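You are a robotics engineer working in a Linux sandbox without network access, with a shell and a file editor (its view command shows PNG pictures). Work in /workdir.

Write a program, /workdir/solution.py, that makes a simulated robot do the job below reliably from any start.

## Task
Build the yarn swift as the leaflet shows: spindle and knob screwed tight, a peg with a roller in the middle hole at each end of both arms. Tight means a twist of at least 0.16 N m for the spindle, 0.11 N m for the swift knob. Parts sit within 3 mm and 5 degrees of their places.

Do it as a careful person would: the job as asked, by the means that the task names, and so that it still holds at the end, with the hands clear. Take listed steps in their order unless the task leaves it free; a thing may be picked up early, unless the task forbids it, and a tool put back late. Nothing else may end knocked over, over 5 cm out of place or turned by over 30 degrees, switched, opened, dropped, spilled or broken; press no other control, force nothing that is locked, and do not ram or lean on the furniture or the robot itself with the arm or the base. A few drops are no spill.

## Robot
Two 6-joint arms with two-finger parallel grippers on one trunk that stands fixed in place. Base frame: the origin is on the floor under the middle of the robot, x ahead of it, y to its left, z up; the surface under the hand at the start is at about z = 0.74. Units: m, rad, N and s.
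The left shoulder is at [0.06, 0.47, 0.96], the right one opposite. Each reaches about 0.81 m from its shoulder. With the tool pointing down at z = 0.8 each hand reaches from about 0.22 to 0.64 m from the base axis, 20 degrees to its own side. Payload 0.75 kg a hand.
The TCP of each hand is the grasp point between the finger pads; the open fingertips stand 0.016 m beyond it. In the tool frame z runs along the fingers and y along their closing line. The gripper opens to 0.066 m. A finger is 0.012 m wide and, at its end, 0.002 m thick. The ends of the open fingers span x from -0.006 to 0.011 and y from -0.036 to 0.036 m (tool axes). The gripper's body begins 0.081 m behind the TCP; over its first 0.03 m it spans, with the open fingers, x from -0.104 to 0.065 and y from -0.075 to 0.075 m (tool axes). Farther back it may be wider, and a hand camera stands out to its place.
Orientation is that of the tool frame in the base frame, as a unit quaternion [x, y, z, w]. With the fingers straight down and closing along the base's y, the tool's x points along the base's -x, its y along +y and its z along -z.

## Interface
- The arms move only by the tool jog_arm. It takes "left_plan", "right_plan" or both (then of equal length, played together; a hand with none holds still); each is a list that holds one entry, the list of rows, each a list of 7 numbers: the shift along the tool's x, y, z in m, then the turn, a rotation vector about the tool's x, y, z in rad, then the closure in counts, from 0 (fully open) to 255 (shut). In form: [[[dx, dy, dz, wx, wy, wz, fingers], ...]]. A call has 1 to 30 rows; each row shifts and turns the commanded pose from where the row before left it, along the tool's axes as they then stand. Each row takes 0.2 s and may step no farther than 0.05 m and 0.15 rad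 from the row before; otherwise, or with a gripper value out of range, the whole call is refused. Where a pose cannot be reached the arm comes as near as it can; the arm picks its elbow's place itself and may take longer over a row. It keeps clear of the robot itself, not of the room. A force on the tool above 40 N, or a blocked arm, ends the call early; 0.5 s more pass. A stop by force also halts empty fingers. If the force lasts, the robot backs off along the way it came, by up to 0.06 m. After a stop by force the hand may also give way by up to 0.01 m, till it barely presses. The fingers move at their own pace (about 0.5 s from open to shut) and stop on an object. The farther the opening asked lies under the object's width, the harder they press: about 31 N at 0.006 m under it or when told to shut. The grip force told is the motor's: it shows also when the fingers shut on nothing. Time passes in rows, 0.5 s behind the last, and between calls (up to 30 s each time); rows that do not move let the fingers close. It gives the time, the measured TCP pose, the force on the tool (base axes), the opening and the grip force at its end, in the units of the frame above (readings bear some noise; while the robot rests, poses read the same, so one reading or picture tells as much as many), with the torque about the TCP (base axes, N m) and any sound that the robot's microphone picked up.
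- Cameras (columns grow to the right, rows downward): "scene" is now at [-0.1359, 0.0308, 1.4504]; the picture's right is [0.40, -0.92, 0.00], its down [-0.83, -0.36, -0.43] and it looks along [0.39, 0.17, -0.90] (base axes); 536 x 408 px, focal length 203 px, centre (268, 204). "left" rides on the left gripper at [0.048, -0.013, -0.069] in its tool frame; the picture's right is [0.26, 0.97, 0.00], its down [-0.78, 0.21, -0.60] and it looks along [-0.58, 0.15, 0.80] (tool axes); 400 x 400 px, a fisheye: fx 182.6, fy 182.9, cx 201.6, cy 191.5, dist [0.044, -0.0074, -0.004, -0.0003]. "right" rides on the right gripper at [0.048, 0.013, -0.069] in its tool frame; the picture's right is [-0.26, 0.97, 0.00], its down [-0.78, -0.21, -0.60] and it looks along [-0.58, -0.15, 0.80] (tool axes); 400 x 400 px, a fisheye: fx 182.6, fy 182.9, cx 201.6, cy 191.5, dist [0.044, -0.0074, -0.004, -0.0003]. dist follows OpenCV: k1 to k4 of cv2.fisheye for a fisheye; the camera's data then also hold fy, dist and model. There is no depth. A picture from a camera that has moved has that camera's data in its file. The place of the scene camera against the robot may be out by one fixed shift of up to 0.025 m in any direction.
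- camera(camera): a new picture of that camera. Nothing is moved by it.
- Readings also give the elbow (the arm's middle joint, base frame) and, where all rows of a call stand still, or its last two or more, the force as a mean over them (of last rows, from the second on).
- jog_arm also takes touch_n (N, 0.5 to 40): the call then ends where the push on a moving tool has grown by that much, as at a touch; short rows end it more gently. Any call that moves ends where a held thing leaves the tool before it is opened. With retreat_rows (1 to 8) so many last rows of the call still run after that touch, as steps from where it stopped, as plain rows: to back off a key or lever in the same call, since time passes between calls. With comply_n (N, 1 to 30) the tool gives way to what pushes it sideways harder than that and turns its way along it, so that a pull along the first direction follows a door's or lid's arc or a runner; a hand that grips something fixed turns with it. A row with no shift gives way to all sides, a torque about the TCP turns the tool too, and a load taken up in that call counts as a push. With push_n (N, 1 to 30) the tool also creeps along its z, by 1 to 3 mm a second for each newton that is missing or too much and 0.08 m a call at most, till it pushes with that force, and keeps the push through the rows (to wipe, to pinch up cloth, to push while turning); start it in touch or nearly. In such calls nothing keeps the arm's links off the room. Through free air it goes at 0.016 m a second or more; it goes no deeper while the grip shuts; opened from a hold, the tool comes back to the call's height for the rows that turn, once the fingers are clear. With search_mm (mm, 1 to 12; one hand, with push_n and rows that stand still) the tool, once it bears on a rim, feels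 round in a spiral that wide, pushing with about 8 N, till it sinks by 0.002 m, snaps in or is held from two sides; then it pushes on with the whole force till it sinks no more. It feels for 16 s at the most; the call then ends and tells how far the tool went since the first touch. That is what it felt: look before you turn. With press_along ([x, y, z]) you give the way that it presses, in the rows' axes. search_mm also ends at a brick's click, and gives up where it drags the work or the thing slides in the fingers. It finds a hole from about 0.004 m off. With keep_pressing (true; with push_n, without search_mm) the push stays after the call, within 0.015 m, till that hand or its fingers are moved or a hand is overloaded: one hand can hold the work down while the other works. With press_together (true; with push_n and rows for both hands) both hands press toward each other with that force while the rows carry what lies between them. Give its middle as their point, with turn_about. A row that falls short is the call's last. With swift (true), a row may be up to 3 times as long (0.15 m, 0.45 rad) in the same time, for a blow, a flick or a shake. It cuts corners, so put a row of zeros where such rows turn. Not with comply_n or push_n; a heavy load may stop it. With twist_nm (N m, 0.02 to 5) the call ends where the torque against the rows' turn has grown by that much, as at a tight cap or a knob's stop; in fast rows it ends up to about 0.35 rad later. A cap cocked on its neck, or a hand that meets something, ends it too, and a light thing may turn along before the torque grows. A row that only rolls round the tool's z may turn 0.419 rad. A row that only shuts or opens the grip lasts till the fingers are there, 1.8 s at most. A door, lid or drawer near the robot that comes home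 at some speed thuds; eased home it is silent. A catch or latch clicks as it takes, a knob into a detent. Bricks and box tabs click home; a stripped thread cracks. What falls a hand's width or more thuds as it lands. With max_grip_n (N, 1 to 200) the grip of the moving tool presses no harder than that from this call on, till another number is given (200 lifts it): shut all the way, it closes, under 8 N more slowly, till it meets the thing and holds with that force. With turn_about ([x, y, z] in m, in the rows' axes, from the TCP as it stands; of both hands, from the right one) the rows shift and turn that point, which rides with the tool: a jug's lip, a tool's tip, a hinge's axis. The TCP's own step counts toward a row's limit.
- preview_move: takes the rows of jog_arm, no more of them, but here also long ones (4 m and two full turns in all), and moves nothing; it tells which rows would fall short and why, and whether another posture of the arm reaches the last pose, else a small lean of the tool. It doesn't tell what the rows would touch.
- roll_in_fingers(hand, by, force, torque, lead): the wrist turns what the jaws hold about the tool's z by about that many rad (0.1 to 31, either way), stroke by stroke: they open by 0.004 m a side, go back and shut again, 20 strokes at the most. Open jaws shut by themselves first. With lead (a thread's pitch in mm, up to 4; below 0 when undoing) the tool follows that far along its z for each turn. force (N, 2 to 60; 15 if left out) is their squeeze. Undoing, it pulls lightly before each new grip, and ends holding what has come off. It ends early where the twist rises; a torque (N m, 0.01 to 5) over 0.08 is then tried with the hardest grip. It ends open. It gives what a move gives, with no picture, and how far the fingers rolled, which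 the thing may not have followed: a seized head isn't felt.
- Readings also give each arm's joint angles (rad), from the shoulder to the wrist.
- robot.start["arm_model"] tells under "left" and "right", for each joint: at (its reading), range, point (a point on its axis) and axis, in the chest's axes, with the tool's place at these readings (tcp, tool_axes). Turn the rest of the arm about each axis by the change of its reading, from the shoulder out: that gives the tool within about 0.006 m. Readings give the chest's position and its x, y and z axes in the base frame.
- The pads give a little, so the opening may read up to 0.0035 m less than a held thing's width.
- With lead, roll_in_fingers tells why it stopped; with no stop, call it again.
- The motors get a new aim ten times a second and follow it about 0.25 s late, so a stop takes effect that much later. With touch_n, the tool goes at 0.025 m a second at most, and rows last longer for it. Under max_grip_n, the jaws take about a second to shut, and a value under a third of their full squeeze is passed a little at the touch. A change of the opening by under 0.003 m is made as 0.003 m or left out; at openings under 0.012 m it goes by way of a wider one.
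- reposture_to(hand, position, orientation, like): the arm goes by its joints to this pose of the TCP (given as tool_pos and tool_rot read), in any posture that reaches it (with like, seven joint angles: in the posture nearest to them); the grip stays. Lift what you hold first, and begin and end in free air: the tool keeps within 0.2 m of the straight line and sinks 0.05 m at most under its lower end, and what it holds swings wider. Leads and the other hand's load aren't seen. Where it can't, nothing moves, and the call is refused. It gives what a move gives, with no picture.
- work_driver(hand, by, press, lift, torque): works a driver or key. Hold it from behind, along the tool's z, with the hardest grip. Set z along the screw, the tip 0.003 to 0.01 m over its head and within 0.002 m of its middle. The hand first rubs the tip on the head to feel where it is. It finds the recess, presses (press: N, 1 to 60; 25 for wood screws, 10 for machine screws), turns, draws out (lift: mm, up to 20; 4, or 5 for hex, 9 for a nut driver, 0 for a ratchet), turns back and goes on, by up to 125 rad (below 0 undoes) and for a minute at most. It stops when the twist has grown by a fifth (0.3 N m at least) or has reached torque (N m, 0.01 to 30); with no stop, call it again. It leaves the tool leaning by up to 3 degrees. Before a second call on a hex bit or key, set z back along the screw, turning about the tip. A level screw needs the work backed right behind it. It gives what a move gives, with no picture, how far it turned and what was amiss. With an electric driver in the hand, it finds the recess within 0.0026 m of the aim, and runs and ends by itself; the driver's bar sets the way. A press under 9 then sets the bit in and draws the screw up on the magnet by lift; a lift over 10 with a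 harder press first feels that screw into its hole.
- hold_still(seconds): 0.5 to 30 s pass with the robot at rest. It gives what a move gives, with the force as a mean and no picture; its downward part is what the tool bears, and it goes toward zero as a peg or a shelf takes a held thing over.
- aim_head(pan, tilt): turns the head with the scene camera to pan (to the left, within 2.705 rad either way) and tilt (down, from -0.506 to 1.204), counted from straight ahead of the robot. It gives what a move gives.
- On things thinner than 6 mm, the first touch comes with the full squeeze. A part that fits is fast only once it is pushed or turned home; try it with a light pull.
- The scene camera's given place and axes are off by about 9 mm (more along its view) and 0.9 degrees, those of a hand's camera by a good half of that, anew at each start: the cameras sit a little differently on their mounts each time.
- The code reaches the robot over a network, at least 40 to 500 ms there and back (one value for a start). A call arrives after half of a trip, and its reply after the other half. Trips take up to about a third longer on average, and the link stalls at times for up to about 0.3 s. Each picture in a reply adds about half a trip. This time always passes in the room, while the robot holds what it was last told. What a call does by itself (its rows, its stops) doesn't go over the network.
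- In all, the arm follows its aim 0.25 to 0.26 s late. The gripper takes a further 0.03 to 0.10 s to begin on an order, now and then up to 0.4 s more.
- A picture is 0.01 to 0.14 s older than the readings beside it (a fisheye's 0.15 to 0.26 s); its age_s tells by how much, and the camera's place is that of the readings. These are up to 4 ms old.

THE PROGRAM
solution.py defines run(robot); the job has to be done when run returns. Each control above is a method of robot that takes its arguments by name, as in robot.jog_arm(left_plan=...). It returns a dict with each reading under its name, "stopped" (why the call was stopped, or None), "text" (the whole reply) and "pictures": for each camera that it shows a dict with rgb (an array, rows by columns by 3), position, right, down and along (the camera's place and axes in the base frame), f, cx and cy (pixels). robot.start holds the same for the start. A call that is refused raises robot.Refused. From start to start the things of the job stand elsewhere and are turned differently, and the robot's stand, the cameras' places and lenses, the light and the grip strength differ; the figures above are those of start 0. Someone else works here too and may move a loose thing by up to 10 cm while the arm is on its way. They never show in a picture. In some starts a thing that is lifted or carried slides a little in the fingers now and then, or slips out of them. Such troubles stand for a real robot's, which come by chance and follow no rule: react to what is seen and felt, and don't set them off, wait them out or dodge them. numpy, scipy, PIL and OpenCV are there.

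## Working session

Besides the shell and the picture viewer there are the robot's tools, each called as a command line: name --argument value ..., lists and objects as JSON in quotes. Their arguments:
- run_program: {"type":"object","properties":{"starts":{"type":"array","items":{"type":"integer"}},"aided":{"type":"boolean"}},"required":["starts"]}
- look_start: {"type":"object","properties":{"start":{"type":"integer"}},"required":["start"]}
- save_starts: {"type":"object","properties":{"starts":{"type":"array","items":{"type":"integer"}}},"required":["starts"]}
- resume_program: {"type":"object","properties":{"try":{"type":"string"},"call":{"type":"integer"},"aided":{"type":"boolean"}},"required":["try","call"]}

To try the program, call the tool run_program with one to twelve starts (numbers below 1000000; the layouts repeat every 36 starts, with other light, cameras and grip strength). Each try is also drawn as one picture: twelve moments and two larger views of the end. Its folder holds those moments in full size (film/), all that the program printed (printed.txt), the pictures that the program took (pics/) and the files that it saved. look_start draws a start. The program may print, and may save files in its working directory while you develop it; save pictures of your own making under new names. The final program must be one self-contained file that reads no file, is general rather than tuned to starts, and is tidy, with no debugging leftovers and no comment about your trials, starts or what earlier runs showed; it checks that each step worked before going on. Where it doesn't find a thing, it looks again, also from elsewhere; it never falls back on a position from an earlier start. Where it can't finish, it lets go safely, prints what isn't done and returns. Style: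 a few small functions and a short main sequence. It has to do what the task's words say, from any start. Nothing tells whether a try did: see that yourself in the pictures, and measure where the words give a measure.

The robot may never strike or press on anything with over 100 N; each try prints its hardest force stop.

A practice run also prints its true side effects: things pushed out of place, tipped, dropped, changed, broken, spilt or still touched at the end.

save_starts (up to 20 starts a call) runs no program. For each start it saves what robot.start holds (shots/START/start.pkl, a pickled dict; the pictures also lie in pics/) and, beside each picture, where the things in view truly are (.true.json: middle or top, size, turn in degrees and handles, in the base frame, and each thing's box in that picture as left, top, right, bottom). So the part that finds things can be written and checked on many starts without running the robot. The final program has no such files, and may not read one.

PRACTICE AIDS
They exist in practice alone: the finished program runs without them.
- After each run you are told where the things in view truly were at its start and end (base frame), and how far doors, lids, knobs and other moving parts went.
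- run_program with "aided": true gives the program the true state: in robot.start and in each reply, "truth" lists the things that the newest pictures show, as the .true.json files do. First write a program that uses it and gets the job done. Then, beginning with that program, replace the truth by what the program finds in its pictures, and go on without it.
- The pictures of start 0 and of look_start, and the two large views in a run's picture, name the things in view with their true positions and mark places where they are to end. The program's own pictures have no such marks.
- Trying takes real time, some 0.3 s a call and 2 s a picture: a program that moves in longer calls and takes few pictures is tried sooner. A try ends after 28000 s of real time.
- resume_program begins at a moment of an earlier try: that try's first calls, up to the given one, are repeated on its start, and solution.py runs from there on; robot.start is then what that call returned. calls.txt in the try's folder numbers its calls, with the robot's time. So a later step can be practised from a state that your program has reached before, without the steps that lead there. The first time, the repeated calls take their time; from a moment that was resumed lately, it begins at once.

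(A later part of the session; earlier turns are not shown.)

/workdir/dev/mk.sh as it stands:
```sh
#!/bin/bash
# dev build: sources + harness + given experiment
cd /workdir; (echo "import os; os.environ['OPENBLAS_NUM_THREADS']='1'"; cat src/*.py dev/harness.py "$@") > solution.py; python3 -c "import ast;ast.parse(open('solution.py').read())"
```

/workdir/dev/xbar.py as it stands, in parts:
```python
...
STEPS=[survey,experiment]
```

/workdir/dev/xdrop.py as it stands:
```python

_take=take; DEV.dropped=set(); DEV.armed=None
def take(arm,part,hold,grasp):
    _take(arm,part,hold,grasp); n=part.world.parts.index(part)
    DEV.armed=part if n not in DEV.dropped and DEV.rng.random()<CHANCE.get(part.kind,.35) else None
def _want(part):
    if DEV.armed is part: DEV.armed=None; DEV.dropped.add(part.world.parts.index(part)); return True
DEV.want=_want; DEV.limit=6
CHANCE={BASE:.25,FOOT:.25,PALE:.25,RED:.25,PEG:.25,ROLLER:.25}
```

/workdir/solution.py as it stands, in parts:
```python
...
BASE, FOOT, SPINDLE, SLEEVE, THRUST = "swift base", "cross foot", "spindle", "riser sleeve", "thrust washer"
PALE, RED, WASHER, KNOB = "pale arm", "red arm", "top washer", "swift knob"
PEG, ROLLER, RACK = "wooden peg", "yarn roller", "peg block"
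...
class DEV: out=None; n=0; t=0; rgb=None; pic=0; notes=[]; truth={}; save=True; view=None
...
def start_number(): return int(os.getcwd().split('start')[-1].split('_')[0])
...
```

```bash
cd /workdir && cat src/e_*.py; ls dev
```

```text
# ---------------------------------------------------------------- the arms

LOWEST = np.array([-3.0, -1.78, .36, -1.9, .12, -2.95])
HIGHEST = np.array([3.0, 1.20, 2.75, 1.9, 2.15, 2.95])
LAG = np.array([4.5, 0, 7, 3, 3, 5]) * 1e-3  # rad by which friction keeps each joint short of its aim
LIFT_LAG = np.array([0, .024, 0, 0, 0, 0])  # and so much more for each metre of reach
RUN_UP = np.array([24, 40, 30, 24, 26, 32]) * 1e-3  # rad that bring each joint to a steady slide
STIFFNESS = np.array([170, 200, 220, 30, 80, 30])  # N m / rad
WOBBLE = spread(1.2, 1.2, .8, .25, .25, .6)  # the part of the tool's error that changes from pose to pose
WIDE, EMPTY = .066, .004


def shoulder(side):
    return np.array([.06, .47 * side, .96])


def forward(side, joints):
    """The tool's pose, and its step for a turn of each joint."""
    links = ((0, 0, 0), (.0595, 0, .3), (0, 0, .3), (0, 0, 0), (0, 0, 0), (0, 0, .1998))
    T, axes, pivots = frame(shoulder(side)), [], []
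    for angle, axis, link in zip(np.moveaxis(joints, -1, 0), (-side * Z, Y, Y, -side * Z, Y, -side * Z), links):
        T = T @ turned(axis, angle)
        axes.append(T[..., :3, :3] @ axis)
        pivots.append(T[..., :3, 3])
        T = T @ frame(link)
    return T, np.moveaxis(np.concatenate([np.cross(axes, T[..., :3, 3] - np.array(pivots)), axes], -1), 0, -1)


def backward(side, T, elbow=0.):
    """The joint angles for a pose of the tool, drawn in as far as it takes to keep the elbow bent by so much."""
    x, y, z = np.moveaxis(T[..., :3, 3] - .1998 * T[..., :3, 2] - shoulder(side), -1, 0)
    upper, crook = np.hypot(.0595, .3), np.arctan2(.0595, .3)
    bend = np.arccos(np.clip((x * x + y * y + z * z - upper ** 2 - .09) / (.6 * upper), -1, 1)).clip(elbow - crook)
    swing = np.arctan2(y, x)
    lean = np.arctan2(np.hypot(x, y), z) - np.arctan2(.3 * np.sin(bend), upper + .3 * np.cos(bend))
    M = np.moveaxis(turned(Y, -lean - bend) @ turned(Z, -swing) @ T, (-2, -1), (0, 1))
    return np.stack([-side * swing, lean - crook, bend + crook, -side * np.arctan2(M[1, 2], M[0, 2]),
                     np.arccos(np.clip(M[2, 2], -1, 1)), -side * np.arctan2(M[2, 1], -M[2, 0])], -1)


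def leeway(joints):
    """How far the nearest joint is from its limit."""
    return np.minimum(joints - LOWEST, HIGHEST - joints).min(-1)


class Arm(Node):
    """One arm with its camera. Its pose is the true one: the reading plus the estimated errors.

    These are the wobble (6), the joints' offsets (6) and sag (3), and the shoulder's shift (3).
    """

    def __init__(self, world, robot, name):
        super().__init__(world, None, np.zeros(18), np.r_[WOBBLE, .02, .015, .015, .05, .03, .03, [.02] * 3, [.005] * 3])
        self.robot, self.name, self.side = robot, name, 1 if name == "left" else -1
        self.take_in(robot.start)
        self.aim, self.closure, self.push, self.looked_at = self.reading, 0, 0, self.joints
        self.aim_known, self.sag, self.lead = False, np.array([0, -.007, -.011, 0, 0, 0]), np.zeros(6)
        picture = robot.start["pictures"][name]
        axes = Rotation.from_matrix(np.array([picture[key] for key in ("right", "down", "along")]).T).as_matrix()
        mount = inv(self.reading) @ frame(picture["position"], axes)
        self.camera = Node(world, self, mount, spread(4, 4, 5, .3, .3, .3))
        self.table_colour = np.array([130., 148, 162])
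        world.arms.append(self)

    def errors(self, joints):
        steps = forward(self.side, joints)[1]
        same = np.broadcast_to(np.eye(6), steps.shape)
        return np.concatenate([same, steps, (steps * steps[..., 2:3, :])[..., [1, 2, 4]], same[..., :3]], -1)

    @property
    def load(self):
        return next((part for part in self.world.parts if part.parent is self), None)

    @property
    def other(self):
        return next(arm for arm in self.world.arms if arm is not self)

    @property
    def pose(self):
        return nudge(self.reading, self.effect @ self.local)

    def corrected(self, local, step):
        return local + step

    def lever(self):
        lever = np.zeros((6, len(self.world.cov)))
        lever[:, self.block] = about(self.pose[:3, 3]) @ self.effect
        return lever

    def pose_at(self, joints):
        return nudge(forward(self.side, joints)[0], self.errors(joints) @ self.local)

    def joints_for(self, pose, elbow=0.):
        """The joint readings at which the tool truly has this pose, whether or not the joints go so far."""
        joints = backward(self.side, pose, elbow)
        for _ in range(2):
            joints = backward(self.side, nudge(pose, -self.errors(joints) @ self.local), elbow)
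        return joints

    def take_in(self, reply):
        turn = Rotation.from_quat(reply[self.name + "_tool_rot"]).as_matrix()
        self.reading = frame(reply[self.name + "_tool_pos"], turn)
        self.joints = backward(self.side, self.reading)
        self.effect = self.errors(self.joints)
        self.opening = reply[self.name + "_grip_width"]
        self.force, self.twist = np.array(reply[self.name + "_contact_force"]), reply[self.name + "_ft_torque"][2]
        return reply

    def send(self, aims):
        """Commands these poses, a row each, and keeps track of where the robot is aiming."""
        for first in range(0, len(aims), 30):
            poses = [self.aim, *aims[first:first + 30]]
            rows = [[*gap(np.eye(4), inv(a) @ b).tolist(), self.closure] for a, b in zip(poses, poses[1:])]
            reply = self.take_in(self.robot.jog_arm(**{self.name + "_plan": [rows]}))
            short = max(map(float, re.findall(r"short by ([\d.]+) m", reply["text"])), default="out of reach" in reply["text"])
            self.aim, self.aim_known = poses[-1], self.aim_known and "out of reach" not in reply["text"]
            if reply["stopped"] or short > 6 * MM or norm(gap(self.aim, self.reading)[:3]) > .07:
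                self.aim, self.aim_known = self.reading, False
                raise Trouble(reply["stopped"] or "the hand fell short of its aim")
            if self.load and self.opening < EMPTY:
                raise Trouble(f"the {self.load.kind} has slipped out")

    def regain_aim(self):
        """Tells the robot, in free air, to aim just where it is thought to."""
        if not self.aim_known:
            joints = self.joints.clip(LOWEST + .15, HIGHEST - .1)
            pose = forward(self.side, joints)[0]
            try:
                self.take_in(self.robot.reposture_to(
                    hand=self.name, position=pose[:3, 3].tolist(), like=np.insert(joints, 2, 0).tolist(),
                    orientation=Rotation.from_matrix(pose[:3, :3]).as_quat().tolist()))
            except self.robot.Refused as refusal:
                raise Trouble(refusal) from None
            self.aim, self.aim_known = pose, True

    def run(self, way, push=0., trust=0.):
        """Goes through these joint angles, aiming off by what sag, friction and a downward push will take.

        Trust is the share of the remaining miss that is put down to sag.
        """
        aims, levers = [self.aim], -forward(self.side, way)[1][:, 2]
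        for row, (last, joints, lever) in enumerate(zip([self.joints, *way], way, levers), 1):
            bent = lever * np.interp(row, (0, 3 if push else 1), (self.push, push)) / STIFFNESS
            self.lead = np.clip(self.lead + 2 * (joints - last), -LAG - 2 * LIFT_LAG * lever, LAG)
            self.lead[1] *= push <= 0
            aim = np.clip(joints + self.sag + self.lead + bent, LOWEST, HIGHEST)
            aims += list(between(aims[-1], forward(self.side, aim)[0], .048))
        self.push = push
        self.send(aims[1:])
        self.sag += trust * np.clip(way[-1] - self.joints, -.02, .02)

    def line(self, pose, pace=.02, trust=0.):
        """Moves straight to a pose, by at most pace a row."""
        self.run(self.joints_for(between(self.pose, pose, pace)), trust=trust)

    def approach(self, pose, trust):
        """Comes down on a pose in free air, always in the same way, and learns from what is amiss."""
        joints, above = self.joints_for(raised(pose, [0, .005]))
        run_up = RUN_UP * np.where([0, 0, 1, 0, 1, 0], np.sign(above - joints), [1, -1, 0, -1, 0, 1])
        self.run(joints + np.outer([1, 1, .8, .6, .45, .3, .15, 0], run_up), trust=trust)
        say('approach', mm(gap(pose, self.pose)))  #dev

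    def grip(self, opening):
        before, self.closure = self.closure, int(np.clip(round(255 * (1 - opening / WIDE)), 0, 255))
        if self.closure != before:
            self.send([self.aim])

    def steady_twist(self):
        return np.mean([self.twist] + [self.robot.hold_still(seconds=.5)[self.name + "_ft_torque"][2] for _ in range(3)])

    def picture(self):
        """Takes a picture and scales its colours to those of the table."""
        kept = np.exp(-.02 - norm(self.joints - self.looked_at) / .8)
        wobble, cov = slice(self.block.start, self.block.start + 6), self.world.cov
        self.local, self.looked_at = self.local * np.r_[[kept] * 6, [1] * 12], self.joints
        cov[wobble] *= kept
        cov[:, wobble] *= kept
        cov[wobble, wobble] += np.diag((1 - kept ** 2) * WOBBLE ** 2 + spread(0, 0, 0, .1, .1, .4) ** 2)
        hands = [Fixture(arm, fingers(arm.opening) + knuckles(arm.opening) + [PALM] * (arm is not self)) for arm in self.world.arms]
        view = View(self.robot.camera(camera=self.name)["pictures"][self.name], self.camera, hands)
        pixels = np.mgrid[10:400:12, 10:300:12].reshape(2, -1).T
        x, y, _ = view.on_plane(pixels, TABLE).T
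        bare = view.inside(pixels) & (.2 < x) & (x < .65) & (-.35 < y) & (y < .85)
        colours = view.sample(pixels[None])[0]
        bare &= cast(view, pixels, [PLATE, *hands, *self.world.known()])[1] < 0
        bare &= resemblance(colours, self.table_colour, .08, 1.5) > .5
        if bare.sum() > 20:
            self.table_colour = np.median(colours[bare], 0)
        view.image, view.white = view.image / self.table_colour.astype(np.float32), view.white / self.table_colour
        return view

    def find_camera(self):
        """Finds how the camera sits on the hand from the outlines of the fingers; tells if they fit."""
        looks = []
        for opening in (.02, .04, WIDE):
            self.grip(opening)
            view = self.picture()
            view.hands = [Fixture(self, knuckles(self.opening) + [box((-60, 20), (-99, 99), (-70, -42), "finger", step=999)])]
            looks.append((view, Fixture(self, fingers(self.opening))))
        before = self.world.memory()
        for view, tips in looks:
            self.world.fit(view, [tips], needed=.25)
        say('CAMERA', self.name, [round(float(tips.found), 2) for _, tips in looks])  #dev
        fits = np.median([tips.found for _, tips in looks]) > .55
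        if not fits:
            self.world.recall(before)
        return fits


allt.pkl
armfit.py
armrows.pkl
base0.py
base1.py
bias.py
bias2.py
both.sh
bundle.pkl
bundle.py
cam.py
colfit.py
core0.py
drop.py
dry.py
ed.py
final.sh
finder.py
finger.py
fitted.pkl
fitted.txt
foot.py
footerr.py
harness.py
held.py
jfit.py
joints.py
k0.py
l
lean.py
lg
lib.py
m.py
maps.py
mk.sh
mont.py
mounts.pkl
ov.py
parts0.py
raw.py
refind.py
relook.py
replay.py
sinks.py
sm.py
stats.py
tr.py
why.py
worlds.py
x0.py
xbar.py
xdrop.py
```

```bash
cd /workdir && cat > dev/x61.py <<'E'

CHANCE={BASE:0,FOOT:0,PALE:0,RED:0,PEG:.15,ROLLER:.15,SPINDLE:.3,SLEEVE:.1,THRUST:.1,WASHER:.1,KNOB:.1}
if 'start' in os.getcwd() and start_number()<4000: take=_take; DEV.want=lambda p: False
else: STEPS=[survey, lay_cross, fit_spindle, stack_arms, fit_knob, fit_pegs, fit_rollers]
E
bash dev/mk.sh dev/drop.py dev/xdrop.py dev/xbar.py dev/x61.py && python3 -m pyflakes solution.py 2>/dev/null | head; grep -E "TRIAL|DROPPED|RECOVERED" runs/059_start2083/log.txt runs/059_start2065/log.txt | cut -c1-200
```

```text
runs/059_start2083/log.txt:[45 96] TRIAL 0 red arm
runs/059_start2083/log.txt:[63 123] DROPPED red arm 6 10 [424. 689. 871.] ([0.397, 0.802, 0.75], 147.0, 0)
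runs/059_start2083/log.txt:[96 164] RECOVERED red arm ([0.397, 0.833, 0.75], 144.0, 0)
runs/059_start2083/log.txt:[96 164] TRIAL 1 pale arm
runs/059_start2083/log.txt:[113 190] DROPPED pale arm 26 26 [370. 424. 872.] ([0.39, 0.419, 0.764], 13.0, 5)
runs/059_start2083/log.txt:[157 249] RECOVERED pale arm ([0.362, 0.651, 0.75], 4.0, 0)
runs/059_start2083/log.txt:[157 249] TRIAL 2 cross foot
runs/059_start2083/log.txt:[174 271] DROPPED cross foot 8 10 [521. 746. 864.] ([0.519, 0.629, 0.75], -171.0, 0)
runs/059_start2083/log.txt:[206 353] TRIAL FAILED cross foot no hand can get the cross foot to its place
runs/059_start2083/log.txt:[208 373] TRIAL 3 red arm
runs/059_start2083/log.txt:[228 403] DROPPED rolled red arm 0.045 [432. 493. 862.] ([0.42, 0.589, 0.754], 1.0, 90)
runs/059_start2083/log.txt:[234 416] TRIAL FAILED red arm no hand can get the red arm to its place
runs/059_start2083/log.txt:[236 441] TRIAL 4 pale arm
runs/059_start2083/log.txt:[258 481] DROPPED rolled pale arm 0.06 [403. 459. 872.] ([0.393, 0.54, 0.75], 0.0, 0)
runs/059_start2083/log.txt:[306 548] TRIAL FAILED pale arm too much trouble
runs/059_start2065/log.txt:[45 115] TRIAL 0 red arm
runs/059_start2065/log.txt:[63 147] DROPPED red arm 5 10 [409. 491. 869.] ([0.41, 0.52, 0.754], 5.0, 90)
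runs/059_start2065/log.txt:[120 242] RECOVERED red arm ([0.395, 0.615, 0.75], 5.0, 0)
runs/059_start2065/log.txt:[120 242] TRIAL 1 pale arm
runs/059_start2065/log.txt:[137 269] DROPPED pale arm 9 10 [467. 251. 870.] ([0.479, 0.368, 0.765], -169.0, 17)
runs/059_start2065/log.txt:[219 498] RECOVERED pale arm ([0.468, 0.478, 0.75], -170.0, 0)
runs/059_start2065/log.txt:[219 498] TRIAL 2 cross foot
runs/059_start2065/log.txt:[236 525] DROPPED cross foot 8 10 [537. 595. 867.] ([0.538, 0.49, 0.77], 178.0, 0)
runs/059_start2065/log.txt:[260 594] TRIAL FAILED cross foot no hand can get the cross foot to its place
runs/059_start2065/log.txt:[262 618] TRIAL 3 red arm
runs/059_start2065/log.txt:[282 653] DROPPED rolled red arm 0.045 [295. 497. 863.] ([0.226, 0.508, 0.75], 91.0, 0)
runs/059_start2065/log.txt:[348 848] RECOVERED red arm ([0.398, 0.614, 0.75], 6.0, 0)
runs/059_start2065/log.txt:[348 848] TRIAL 4 pale arm
runs/059_start2065/log.txt:[369 895] DROPPED rolled pale arm 0.06 [445. 370. 880.] ([0.428, 0.444, 0.75], 179.0, 0)
runs/059_start2065/log.txt:[375 910] TRIAL FAILED pale arm no hand can get the pale arm to its place
runs/059_start2065/log.txt:[377 932] TRIAL 5 swift base
runs/059_start2065/log.txt:[396 966] DROPPED rolled swift base 0.036 [369. 326. 852.] ([0.33, 0.289, 0.75], 134.0, 0)
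runs/059_start2065/log.txt:[426 1015] RECOVERED swift base ([0.446, 0.211, 0.75], 85.0, 0)
runs/059_start2065/log.txt:[426 1015] TRIAL 6 cross foot
runs/059_start2065/log.txt:[429 1021] TRIAL FAILED cross foot the cross foot is not where it was thought to be
```

run_program --starts '[2083,4034,4038,4040,4043,4047,4049,4053,4056,4058,4059,4061]' --aided true

```text
start 2083: the program ran to its end; ended at 809 s after 487 calls; force stops 0; side effects: none; picture: runs/061_start2083/film.png
truly, at the start (base frame, m): swift base middle [0.44, 0.347, 0.75], turned 58.0 degrees; cross foot middle [0.512, 0.558, 0.75], turned -170.0 degrees; riser sleeve middle [0.267, 0.417, 0.75], turned -105.0 degrees; thrust washer middle [0.238, 0.011, 0.744], turned 41.0 degrees; pale arm middle [0.361, 0.653, 0.75], turned 4.0 degrees; red arm middle [0.4, 0.835, 0.75], turned 144.0 degrees; top washer middle [0.356, 0.164, 0.744], turned -118.0 degrees; wooden peg middle [0.482, 0.104, 0.786], turned -86.0 degrees; yarn roller middle [0.253, 0.185, 0.765], turned -83.0 degrees; wooden peg middle [0.485, 0.059, 0.786], turned -86.0 degrees; yarn roller middle [0.416, 0.047, 0.765], turned -86.0 degrees; wooden peg middle [0.488, 0.014, 0.786], turned -86.0 degrees; yarn roller middle [0.329, -0.052, 0.765], turned -98.0 degrees; wooden peg middle [0.492, -0.031, 0.786], turned -86.0 degrees; yarn roller middle [0.423, -0.127, 0.765], turned -61.0 degrees; spindle middle [0.585, 0.149, 0.751], turned -31.0 degrees
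truly, at the end (base frame, m): swift base middle [0.427, 0.367, 0.75], turned 0.0 degrees; cross foot middle [0.516, 0.554, 0.75], turned -168.0 degrees; riser sleeve middle [0.267, 0.416, 0.75], turned -105.0 degrees; thrust washer middle [0.238, 0.011, 0.744], turned 41.0 degrees; pale arm middle [0.379, 0.481, 0.754], turned 12.0 degrees; red arm middle [0.395, 0.833, 0.75], turned 144.0 degrees; top washer middle [0.356, 0.164, 0.744], turned -118.0 degrees; wooden peg middle [0.482, 0.104, 0.786], turned -86.0 degrees; yarn roller middle [0.253, 0.185, 0.765], turned -83.0 degrees; wooden peg middle [0.485, 0.059, 0.786], turned -86.0 degrees; yarn roller middle [0.416, 0.047, 0.765], turned -86.0 degrees; wooden peg middle [0.488, 0.014, 0.786], turned -86.0 degrees; yarn roller middle [0.329, -0.052, 0.765], turned -98.0 degrees; wooden peg middle [0.492, -0.031, 0.786], turned -86.0 degrees; yarn roller middle [0.423, -0.127, 0.765], turned -61.0 degrees; spindle middle [0.585, 0.149, 0.751], turned -31.0 degrees

start 4034: the program ran to its end; ended at 294 s after 121 calls; force stops 0; side effects: none; picture: runs/061_start4034/film.png
truly, at the start (base frame, m): swift base middle [0.307, 0.097, 0.75], turned 77.0 degrees; cross foot middle [0.404, 0.408, 0.75], turned 25.0 degrees; riser sleeve middle [0.5, 0.238, 0.75], turned 156.0 degrees; thrust washer middle [0.338, -0.202, 0.744], turned 155.0 degrees; pale arm middle [0.49, 0.575, 0.75], turned 1.0 degrees; red arm middle [0.518, 0.694, 0.75], turned 20.0 degrees; top washer middle [0.63, -0.079, 0.744], turned 82.0 degrees; wooden peg middle [0.534, -0.084, 0.786], turned -89.0 degrees; yarn roller middle [0.395, -0.016, 0.765], turned 64.0 degrees; wooden peg middle [0.535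, -0.129, 0.786], turned -89.0 degrees; yarn roller middle [0.319, -0.1, 0.765], turned -75.0 degrees; wooden peg middle [0.535, -0.174, 0.786], turned -89.0 degrees; yarn roller middle [0.459, -0.104, 0.765], turned -75.0 degrees; wooden peg middle [0.536, -0.219, 0.786], turned -89.0 degrees; yarn roller middle [0.422, -0.243, 0.765], turned -57.0 degrees; spindle middle [0.497, 0.067, 0.751], turned 62.0 degrees
truly, at the end (base frame, m): swift base middle [0.307, 0.097, 0.75], turned 77.0 degrees; cross foot middle [0.404, 0.408, 0.75], turned 25.0 degrees; riser sleeve middle [0.5, 0.238, 0.75], turned 156.0 degrees; thrust washer middle [0.338, -0.202, 0.744], turned 155.0 degrees; pale arm middle [0.49, 0.575, 0.75], turned 1.0 degrees; red arm middle [0.518, 0.694, 0.75], turned 20.0 degrees; top washer middle [0.63, -0.079, 0.744], turned 82.0 degrees; wooden peg middle [0.534, -0.084, 0.786], turned -89.0 degrees; yarn roller middle [0.395, -0.016, 0.765], turned 64.0 degrees; wooden peg middle [0.535, -0.129, 0.786], turned -89.0 degrees; yarn roller middle [0.319, -0.1, 0.765], turned -75.0 degrees; wooden peg middle [0.535, -0.174, 0.786], turned -89.0 degrees; yarn roller middle [0.459, -0.104, 0.765], turned -75.0 degrees; wooden peg middle [0.536, -0.219, 0.786], turned -89.0 degrees; yarn roller middle [0.422, -0.243, 0.765], turned -57.0 degrees; spindle middle [0.484, 0.149, 0.751], turned 83.0 degrees
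FAILED too much trouble

start 4038: the program ran to its end; ended at 2285 s after 1484 calls; force stops 0; side effects: none; picture: runs/061_start4038/film.png
truly, at the start (base frame, m): swift base middle [0.451, 0.187, 0.75], turned 179.0 degrees; cross foot middle [0.4, 0.39, 0.75], turned 159.0 degrees; riser sleeve middle [0.26, 0.1, 0.75], turned -47.0 degrees; thrust washer middle [0.386, 0.257, 0.744], turned -148.0 degrees; pale arm middle [0.417, 0.596, 0.75], turned 2.0 degrees; red arm middle [0.355, 0.739, 0.75], turned 0.0 degrees; top washer middle [0.376, -0.252, 0.744], turned -104.0 degrees; wooden peg middle [0.495, -0.015, 0.786], turned -54.0 degrees; yarn roller middle [0.227, 0.001, 0.765], turned -3.0 degrees; wooden peg middle [0.521, -0.052, 0.786], turned -54.0 degrees; yarn roller middle [0.35, 0.012, 0.765], turned -100.0 degrees; wooden peg middle [0.547, -0.089, 0.786], turned -54.0 degrees; yarn roller middle [0.318, -0.056, 0.765], turned -51.0 degrees; wooden peg middle [0.573, -0.125, 0.786], turned -54.0 degrees; yarn roller middle [0.238, -0.089, 0.765], turned -90.0 degrees; spindle middle [0.503, 0.054, 0.751], turned 34.0 degrees
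truly, at the end (base frame, m): swift base middle [0.393, 0.205, 0.75], turned 67.0 degrees; cross foot middle [0.393, 0.205, 0.75], turned 157.0 degrees; pale arm middle [0.393, 0.205, 0.814], turned -115.0 degrees; red arm middle [0.393, 0.205, 0.814], turned -26.0 degrees; wooden peg middle [0.329, 0.068, 0.851], turned -37.0 degrees; yarn roller middle [0.528, 0.14, 0.849], turned -16.0 degrees; yarn roller middle [0.329, 0.068, 0.849], turned -154.0 degrees; wooden peg middle [0.456, 0.342, 0.851], turned 165.0 degrees; yarn roller middle [0.257, 0.27, 0.849], turned 176.0 degrees; wooden peg middle [0.257, 0.27, 0.851], turned -122.0 degrees; yarn roller middle [0.456, 0.342, 0.849], turned 127.0 degrees; swift knob middle [0.393, 0.205, 0.844], turned 164.0 degrees; peg block middle [0.517, -0.054, 0.751], turned -54.0 degrees; succulent middle [0.694, 0.792, 0.792], turned -75.0 degrees; yarn swift leaflet middle [0.704, 0.349, 0.873], turned -84.0 degrees

start 4040: the program ran to its end; ended at 2092 s after 1260 calls; force stops 0; side effects: none; picture: runs/061_start4040/film.png
truly, at the start (base frame, m): swift base middle [0.343, 0.38, 0.75], turned 174.0 degrees; cross foot middle [0.405, 0.516, 0.75], turned -162.0 degrees; riser sleeve middle [0.542, 0.232, 0.75], turned -8.0 degrees; thrust washer middle [0.431, -0.204, 0.744], turned 17.0 degrees; pale arm middle [0.382, 0.652, 0.75], turned -2.0 degrees; red arm middle [0.398, 0.823, 0.75], turned -13.0 degrees; top washer middle [0.354, 0.154, 0.744], turned -66.0 degrees; wooden peg middle [0.434, 0.043, 0.786], turned -86.0 degrees; yarn roller middle [0.39, 0.238, 0.765], turned 32.0 degrees; wooden peg middle [0.437, -0.001, 0.786], turned -86.0 degrees; yarn roller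 middle [0.459, 0.151, 0.765], turned -99.0 degrees; wooden peg middle [0.441, -0.046, 0.786], turned -86.0 degrees; yarn roller middle [0.333, 0.062, 0.765], turned -90.0 degrees; wooden peg middle [0.444, -0.091, 0.786], turned -86.0 degrees; yarn roller middle [0.279, -0.123, 0.765], turned -76.0 degrees; spindle middle [0.537, 0.129, 0.751], turned 147.0 degrees
truly, at the end (base frame, m): swift base middle [0.409, 0.311, 0.75], turned -147.0 degrees; cross foot middle [0.409, 0.311, 0.75], turned 124.0 degrees; riser sleeve middle [0.41, 0.311, 0.786], turned 115.0 degrees; thrust washer middle [0.41, 0.311, 0.8], turned 70.0 degrees; pale arm middle [0.409, 0.311, 0.814], turned 31.0 degrees; red arm middle [0.409, 0.312, 0.814], turned -58.0 degrees; top washer middle [0.409, 0.311, 0.828], turned -101.0 degrees; wooden peg middle [0.28, 0.234, 0.851], turned -96.0 degrees; yarn roller middle [0.539, 0.388, 0.849], turned -171.0 degrees; wooden peg middle [0.488, 0.184, 0.851], turned -1.0 degrees; yarn roller middle [0.28, 0.234, 0.849], turned 161.0 degrees; yarn roller middle [0.488, 0.183, 0.849], turned 18.0 degrees; yarn roller middle [0.33, 0.44, 0.849], turned -169.0 degrees; spindle middle [0.409, 0.311, 0.794], turned 90.0 degrees; swift knob middle [0.409, 0.311, 0.844], turned 86.0 degrees; yarn swift leaflet middle [0.702, 0.412, 0.873], turned -94.0 degrees

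start 4043: the program ran to its end; ended at 2005 s after 1222 calls; force stops 0; side effects: none; picture: runs/061_start4043/film.png
truly, at the start (base frame, m): swift base middle [0.347, 0.254, 0.75], turned 107.0 degrees; cross foot middle [0.559, 0.165, 0.75], turned -112.0 degrees; riser sleeve middle [0.469, -0.039, 0.75], turned 155.0 degrees; thrust washer middle [0.425, -0.285, 0.744], turned -77.0 degrees; pale arm middle [0.424, 0.47, 0.75], turned -2.0 degrees; red arm middle [0.531, 0.566, 0.75], turned 8.0 degrees; top washer middle [0.458, 0.028, 0.744], turned -44.0 degrees; wooden peg middle [0.574, -0.071, 0.786], turned -106.0 degrees; yarn roller middle [0.323, 0.045, 0.765], turned -92.0 degrees; wooden peg middle [0.561, -0.114, 0.786], turned -106.0 degrees; yarn roller middle [0.384, -0.159, 0.765], turned -111.0 degrees; wooden peg middle [0.549, -0.157, 0.786], turned -106.0 degrees; yarn roller middle [0.261, -0.141, 0.765], turned -79.0 degrees; wooden peg middle [0.537, -0.201, 0.786], turned -106.0 degrees; yarn roller middle [0.359, -0.219, 0.765], turned -124.0 degrees; spindle middle [0.586, -0.028, 0.796], turned -106.0 degrees
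truly, at the end (base frame, m): swift base middle [0.416, 0.132, 0.75], turned 69.0 degrees; cross foot middle [0.416, 0.132, 0.75], turned 159.0 degrees; pale arm middle [0.416, 0.133, 0.814], turned -112.0 degrees; red arm middle [0.416, 0.133, 0.814], turned -22.0 degrees; wooden peg middle [0.361, -0.007, 0.851], turned -79.0 degrees; yarn roller middle [0.361, -0.006, 0.849], turned -127.0 degrees; wooden peg middle [0.556, 0.076, 0.851], turned 10.0 degrees; yarn roller middle [0.556, 0.076, 0.849], turned -13.0 degrees; yarn roller middle [0.471, 0.271, 0.849], turned 106.0 degrees; yarn roller middle [0.277, 0.189, 0.849], turned 173.0 degrees; swift knob middle [0.416, 0.132, 0.844], turned 35.0 degrees; peg block middle [0.558, -0.116, 0.751], turned -107.0 degrees

start 4047: the program ran to its end; ended at 995 s after 576 calls; force stops 0; side effects: none; picture: runs/061_start4047/film.png
truly, at the start (base frame, m): swift base middle [0.396, 0.202, 0.75], turned -77.0 degrees; cross foot middle [0.535, 0.148, 0.75], turned 110.0 degrees; riser sleeve middle [0.488, -0.016, 0.75], turned -66.0 degrees; thrust washer middle [0.414, -0.318, 0.744], turned -29.0 degrees; pale arm middle [0.497, 0.459, 0.75], turned -5.0 degrees; red arm middle [0.572, 0.625, 0.75], turned -10.0 degrees; top washer middle [0.648, -0.202, 0.744], turned 149.0 degrees; wooden peg middle [0.514, -0.166, 0.786], turned -97.0 degrees; yarn roller middle [0.287, -0.034, 0.765], turned -80.0 degrees; wooden peg middle [0.509, -0.211, 0.786], turned -97.0 degrees; yarn roller middle [0.347, -0.114, 0.765], turned -83.0 degrees; wooden peg middle [0.504, -0.256, 0.786], turned -97.0 degrees; yarn roller middle [0.367, -0.183, 0.765], turned -71.0 degrees; wooden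 peg middle [0.499, -0.3, 0.786], turned -97.0 degrees; yarn roller middle [0.246, -0.2, 0.765], turned -91.0 degrees; spindle middle [0.442, -0.099, 0.751], turned 136.0 degrees
truly, at the end (base frame, m): swift base middle [0.419, 0.126, 0.75], turned -104.0 degrees; cross foot middle [0.419, 0.126, 0.75], turned -13.0 degrees; thrust washer middle [0.419, 0.126, 0.8], turned -27.0 degrees; pale arm middle [0.419, 0.126, 0.814], turned -104.0 degrees; red arm middle [0.421, 0.13, 0.837], turned -14.0 degrees; top washer middle [0.316, 0.029, 0.744], turned 178.0 degrees; wooden peg middle [0.514, -0.166, 0.786], turned -97.0 degrees; yarn roller middle [0.287, -0.034, 0.765], turned -80.0 degrees; wooden peg middle [0.509, -0.211, 0.786], turned -97.0 degrees; yarn roller middle [0.347, -0.114, 0.765], turned -83.0 degrees; wooden peg middle [0.504, -0.256, 0.786], turned -97.0 degrees; yarn roller middle [0.367, -0.183, 0.765], turned -71.0 degrees; wooden peg middle [0.499, -0.3, 0.786], turned -97.0 degrees; yarn roller middle [0.246, -0.2, 0.765], turned -91.0 degrees; spindle middle [0.419, 0.126, 0.794], turned -178.0 degrees; swift knob middle [0.301, -0.229, 0.75], turned -149.0 degrees
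FAILED no hand can get the red arm to its place

start 4049: the program ran to its end; ended at 2304 s after 1370 calls; force stops 0; side effects: none; picture: runs/061_start4049/film.png
truly, at the start (base frame, m): swift base middle [0.467, 0.214, 0.75], turned 62.0 degrees; cross foot middle [0.527, 0.473, 0.75], turned 152.0 degrees; riser sleeve middle [0.356, 0.387, 0.75], turned 75.0 degrees; thrust washer middle [0.387, -0.127, 0.744], turned 7.0 degrees; pale arm middle [0.519, 0.604, 0.75], turned -13.0 degrees; red arm middle [0.598, 0.724, 0.75], turned 155.0 degrees; top washer middle [0.327, 0.236, 0.744], turned 58.0 degrees; wooden peg middle [0.562, -0.09, 0.786], turned -94.0 degrees; yarn roller middle [0.352, 0.092, 0.765], turned -125.0 degrees; wooden peg middle [0.559, -0.135, 0.786], turned -94.0 degrees; yarn roller middle [0.3, -0.03, 0.765], turned -122.0 degrees; wooden peg middle [0.556, -0.18, 0.786], turned -94.0 degrees; yarn roller middle [0.393, -0.065, 0.765], turned -105.0 degrees; wooden peg middle [0.553, -0.225, 0.786], turned -94.0 degrees; yarn roller middle [0.445, -0.171, 0.765], turned -107.0 degrees; spindle middle [0.483, 0.008, 0.751], turned 139.0 degrees
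truly, at the end (base frame, m): swift base middle [0.427, 0.134, 0.75], turned 68.0 degrees; cross foot middle [0.427, 0.134, 0.75], turned 158.0 degrees; pale arm middle [0.427, 0.134, 0.814], turned -114.0 degrees; red arm middle [0.427, 0.134, 0.814], turned 155.0 degrees; wooden peg middle [0.366, -0.004, 0.851], turned -82.0 degrees; yarn roller middle [0.291, 0.198, 0.849], turned 117.0 degrees; yarn roller middle [0.564, 0.071, 0.849], turned -12.0 degrees; wooden peg middle [0.488, 0.271, 0.851], turned 82.0 degrees; yarn roller middle [0.367, -0.004, 0.849], turned -143.0 degrees; wooden peg middle [0.291, 0.197, 0.851], turned -165.0 degrees; yarn roller middle [0.488, 0.272, 0.849], turned 91.0 degrees; spindle middle [0.427, 0.134, 0.794], turned 92.0 degrees; swift knob middle [0.427, 0.134, 0.844], turned -151.0 degrees; peg block middle [0.556, -0.138, 0.751], turned -94.0 degrees

start 4053: the program ran to its end; ended at 2376 s after 1318 calls; force stops 0; side effects: none; picture: runs/061_start4053/film.png
truly, at the start (base frame, m): swift base middle [0.436, 0.273, 0.75], turned 20.0 degrees; cross foot middle [0.369, 0.42, 0.75], turned 24.0 degrees; riser sleeve middle [0.371, 0.155, 0.75], turned 53.0 degrees; thrust washer middle [0.493, -0.202, 0.744], turned 44.0 degrees; pale arm middle [0.454, 0.547, 0.75], turned 11.0 degrees; red arm middle [0.43, 0.724, 0.75], turned -28.0 degrees; top washer middle [0.49, 0.041, 0.744], turned -139.0 degrees; wooden peg middle [0.575, 0.034, 0.786], turned -85.0 degrees; yarn roller middle [0.312, 0.134, 0.765], turned -125.0 degrees; wooden peg middle [0.579, -0.011, 0.786], turned -85.0 degrees; yarn roller middle [0.366, 0.01, 0.765], turned -79.0 degrees; wooden peg middle [0.583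, -0.056, 0.786], turned -85.0 degrees; yarn roller middle [0.264, -0.071, 0.765], turned -103.0 degrees; wooden peg middle [0.587, -0.101, 0.786], turned -85.0 degrees; yarn roller middle [0.362, -0.11, 0.765], turned -75.0 degrees; spindle middle [0.571, 0.079, 0.796], turned -85.0 degrees
truly, at the end (base frame, m): swift base middle [0.407, 0.191, 0.75], turned -125.0 degrees; cross foot middle [0.407, 0.191, 0.75], turned -34.0 degrees; thrust washer middle [0.408, 0.191, 0.8], turned 12.0 degrees; pale arm middle [0.408, 0.191, 0.814], turned -127.0 degrees; red arm middle [0.408, 0.191, 0.814], turned -38.0 degrees; top washer middle [0.408, 0.191, 0.828], turned -126.0 degrees; wooden peg middle [0.318, 0.07, 0.851], turned -114.0 degrees; yarn roller middle [0.317, 0.07, 0.849], turned -104.0 degrees; wooden peg middle [0.526, 0.099, 0.851], turned 78.0 degrees; yarn roller middle [0.526, 0.098, 0.849], turned 2.0 degrees; yarn roller middle [0.29, 0.284, 0.849], turned 174.0 degrees; yarn roller middle [0.498, 0.311, 0.849], turned 96.0 degrees; spindle middle [0.407, 0.191, 0.794], turned -49.0 degrees; swift knob middle [0.407, 0.191, 0.844], turned -160.0 degrees; succulent middle [0.75, 0.784, 0.792], turned -74.0 degrees

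start 4056: the program ran to its end; ended at 3170 s after 1653 calls; force stops 0; side effects: none; picture: runs/061_start4056/film.png
truly, at the start (base frame, m): swift base middle [0.246, 0.205, 0.75], turned -90.0 degrees; cross foot middle [0.483, 0.25, 0.75], turned -53.0 degrees; riser sleeve middle [0.314, 0.082, 0.75], turned 45.0 degrees; thrust washer middle [0.514, 0.016, 0.744], turned -56.0 degrees; pale arm middle [0.401, 0.422, 0.75], turned 6.0 degrees; red arm middle [0.358, 0.594, 0.75], turned -26.0 degrees; top washer middle [0.232, -0.156, 0.744], turned -4.0 degrees; wooden peg middle [0.506, -0.173, 0.786], turned -66.0 degrees; yarn roller middle [0.406, -0.066, 0.765], turned -90.0 degrees; wooden peg middle [0.525, -0.214, 0.786], turned -66.0 degrees; yarn roller middle [0.341, -0.074, 0.765], turned -64.0 degrees; wooden peg middle [0.543, -0.255, 0.786], turned -66.0 degrees; yarn roller middle [0.376, -0.167, 0.765], turned -125.0 degrees; wooden peg middle [0.561, -0.296, 0.786], turned -66.0 degrees; yarn roller middle [0.256, -0.302, 0.765], turned -120.0 degrees; spindle middle [0.519, -0.104, 0.751], turned 166.0 degrees
truly, at the end (base frame, m): swift base middle [0.399, 0.144, 0.75], turned -99.0 degrees; cross foot middle [0.399, 0.144, 0.75], turned -8.0 degrees; pale arm middle [0.399, 0.144, 0.814], turned -100.0 degrees; red arm middle [0.399, 0.144, 0.814], turned 169.0 degrees; wooden peg middle [0.252, 0.172, 0.851], turned 60.0 degrees; yarn roller middle [0.375, -0.003, 0.849], turned -166.0 degrees; yarn roller middle [0.252, 0.173, 0.849], turned -164.0 degrees; wooden peg middle [0.375, -0.003, 0.851], turned 91.0 degrees; yarn roller middle [0.547, 0.116, 0.849], turned -11.0 degrees; wooden peg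 middle [0.424, 0.293, 0.851], turned -178.0 degrees; yarn roller middle [0.424, 0.293, 0.849], turned -90.0 degrees; swift knob middle [0.399, 0.144, 0.844], turned 90.0 degrees; peg block middle [0.52, -0.215, 0.751], turned 114.0 degrees; succulent middle [0.76, 0.656, 0.792], turned -78.0 degrees

start 4058: the program ran to its end; ended at 2254 s after 1361 calls; force stops 0; side effects: none; picture: runs/061_start4058/film.png
truly, at the start (base frame, m): swift base middle [0.444, 0.287, 0.75], turned -179.0 degrees; cross foot middle [0.455, 0.384, 0.75], turned 15.0 degrees; riser sleeve middle [0.34, 0.199, 0.75], turned 53.0 degrees; thrust washer middle [0.431, 0.164, 0.744], turned -127.0 degrees; pale arm middle [0.469, 0.487, 0.75], turned -4.0 degrees; red arm middle [0.426, 0.607, 0.75], turned -3.0 degrees; top washer middle [0.458, -0.147, 0.744], turned -138.0 degrees; wooden peg middle [0.531, -0.085, 0.786], turned -90.0 degrees; yarn roller middle [0.437, 0.029, 0.765], turned -119.0 degrees; wooden peg middle [0.532, -0.13, 0.786], turned -90.0 degrees; yarn roller middle [0.395, -0.054, 0.765], turned -83.0 degrees; wooden peg middle [0.532, -0.175, 0.786], turned -90.0 degrees; yarn roller middle [0.276, -0.16, 0.765], turned -119.0 degrees; wooden peg middle [0.532, -0.22, 0.786], turned -90.0 degrees; yarn roller middle [0.557, -0.295, 0.765], turned -94.0 degrees; spindle middle [0.531, -0.04, 0.796], turned -90.0 degrees
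truly, at the end (base frame, m): swift base middle [0.407, 0.119, 0.75], turned 61.0 degrees; cross foot middle [0.407, 0.119, 0.75], turned -28.0 degrees; pale arm middle [0.407, 0.119, 0.814], turned -120.0 degrees; red arm middle [0.407, 0.119, 0.814], turned -31.0 degrees; wooden peg middle [0.333, -0.012, 0.851], turned -60.0 degrees; yarn roller middle [0.536, 0.042, 0.849], turned -39.0 degrees; yarn roller middle [0.333, -0.012, 0.849], turned -137.0 degrees; wooden peg middle [0.481, 0.249, 0.851], turned 97.0 degrees; yarn roller middle [0.482, 0.249, 0.849], turned 63.0 degrees; wooden peg middle [0.279, 0.197, 0.851], turned -139.0 degrees; yarn roller middle [0.279, 0.197, 0.849], turned -144.0 degrees; swift knob middle [0.407, 0.119, 0.844], turned -174.0 degrees; peg block middle [0.528, -0.137, 0.751], turned -91.0 degrees

start 4059: the program ran to its end; ended at 2173 s after 1259 calls; force stops 0; side effects: none; picture: runs/061_start4059/film.png
truly, at the start (base frame, m): swift base middle [0.47, 0.175, 0.75], turned 81.0 degrees; cross foot middle [0.269, 0.114, 0.75], turned -82.0 degrees; riser sleeve middle [0.432, -0.232, 0.75], turned 150.0 degrees; thrust washer middle [0.251, -0.07, 0.744], turned -94.0 degrees; pale arm middle [0.402, 0.371, 0.75], turned -168.0 degrees; red arm middle [0.44, 0.526, 0.75], turned 22.0 degrees; top washer middle [0.405, -0.059, 0.744], turned -71.0 degrees; wooden peg middle [0.611, -0.112, 0.786], turned -73.0 degrees; yarn roller middle [0.524, -0.107, 0.765], turned -81.0 degrees; wooden peg middle [0.624, -0.155, 0.786], turned -73.0 degrees; yarn roller middle [0.393, -0.128, 0.765], turned -74.0 degrees; wooden peg middle [0.638, -0.198, 0.786], turned -73.0 degrees; yarn roller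 middle [0.337, -0.224, 0.765], turned -78.0 degrees; wooden peg middle [0.651, -0.241, 0.786], turned -73.0 degrees; yarn roller middle [0.441, -0.301, 0.765], turned -80.0 degrees; spindle middle [0.597, -0.069, 0.796], turned -73.0 degrees
truly, at the end (base frame, m): swift base middle [0.418, 0.137, 0.75], turned 51.0 degrees; cross foot middle [0.418, 0.137, 0.75], turned -38.0 degrees; pale arm middle [0.418, 0.137, 0.814], turned 49.0 degrees; red arm middle [0.418, 0.137, 0.814], turned -42.0 degrees; wooden peg middle [0.319, 0.023, 0.851], turned -40.0 degrees; yarn roller middle [0.319, 0.023, 0.849], turned -62.0 degrees; yarn roller middle [0.307, 0.236, 0.849], turned -155.0 degrees; yarn roller middle [0.516, 0.25, 0.849], turned 130.0 degrees; wooden peg middle [0.306, 0.236, 0.851], turned -141.0 degrees; yarn roller middle [0.53, 0.036, 0.849], turned 42.0 degrees; spindle middle [0.418, 0.137, 0.794], turned -22.0 degrees; swift knob middle [0.418, 0.137, 0.844], turned 56.0 degrees; peg block middle [0.626, -0.153, 0.751], turned -73.0 degrees; succulent middle [0.751, 0.676, 0.792], turned -74.0 degrees

start 4061: the program ran to its end; ended at 2400 s after 1348 calls; force stops 0; side effects: none; picture: runs/061_start4061/film.png
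truly, at the start (base frame, m): swift base middle [0.474, 0.329, 0.75], turned 140.0 degrees; cross foot middle [0.482, 0.511, 0.75], turned 170.0 degrees; riser sleeve middle [0.236, 0.179, 0.75], turned -173.0 degrees; thrust washer middle [0.278, 0.327, 0.744], turned -80.0 degrees; pale arm middle [0.464, 0.624, 0.75], turned -1.0 degrees; red arm middle [0.469, 0.75, 0.75], turned -15.0 degrees; top washer middle [0.436, -0.028, 0.744], turned -158.0 degrees; yarn roller middle [0.35, 0.142, 0.765], turned -66.0 degrees; yarn roller middle [0.242, 0.073, 0.765], turned -127.0 degrees; wooden peg middle [0.611, -0.006, 0.786], turned -83.0 degrees; yarn roller middle [0.431, 0.078, 0.765], turned -120.0 degrees; wooden peg middle [0.616, -0.051, 0.786], turned -83.0 degrees; yarn roller middle [0.349, -0.051, 0.765], turned -72.0 degrees; spindle middle [0.51, 0.086, 0.751], turned 130.0 degrees; swift knob middle [0.278, -0.078, 0.75], turned -106.0 degrees; yarn swift leaflet middle [0.77, 0.287, 0.873], turned -91.0 degrees
truly, at the end (base frame, m): swift base middle [0.4, 0.196, 0.75], turned 69.0 degrees; cross foot middle [0.4, 0.196, 0.75], turned 161.0 degrees; thrust washer middle [0.4, 0.197, 0.8], turned -55.0 degrees; pale arm middle [0.399, 0.197, 0.814], turned -112.0 degrees; red arm middle [0.4, 0.197, 0.814], turned 158.0 degrees; top washer middle [0.4, 0.196, 0.828], turned -82.0 degrees; wooden peg middle [0.342, 0.058, 0.851], turned -11.0 degrees; yarn roller middle [0.457, 0.335, 0.849], turned -31.0 degrees; yarn roller middle [0.538, 0.14, 0.849], turned 61.0 degrees; yarn roller middle [0.342, 0.059, 0.849], turned -118.0 degrees; yarn roller middle [0.262, 0.254, 0.849], turned -150.0 degrees; spindle middle [0.4, 0.196, 0.794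], turned 89.0 degrees; swift knob middle [0.4, 0.196, 0.844], turned -58.0 degrees
```

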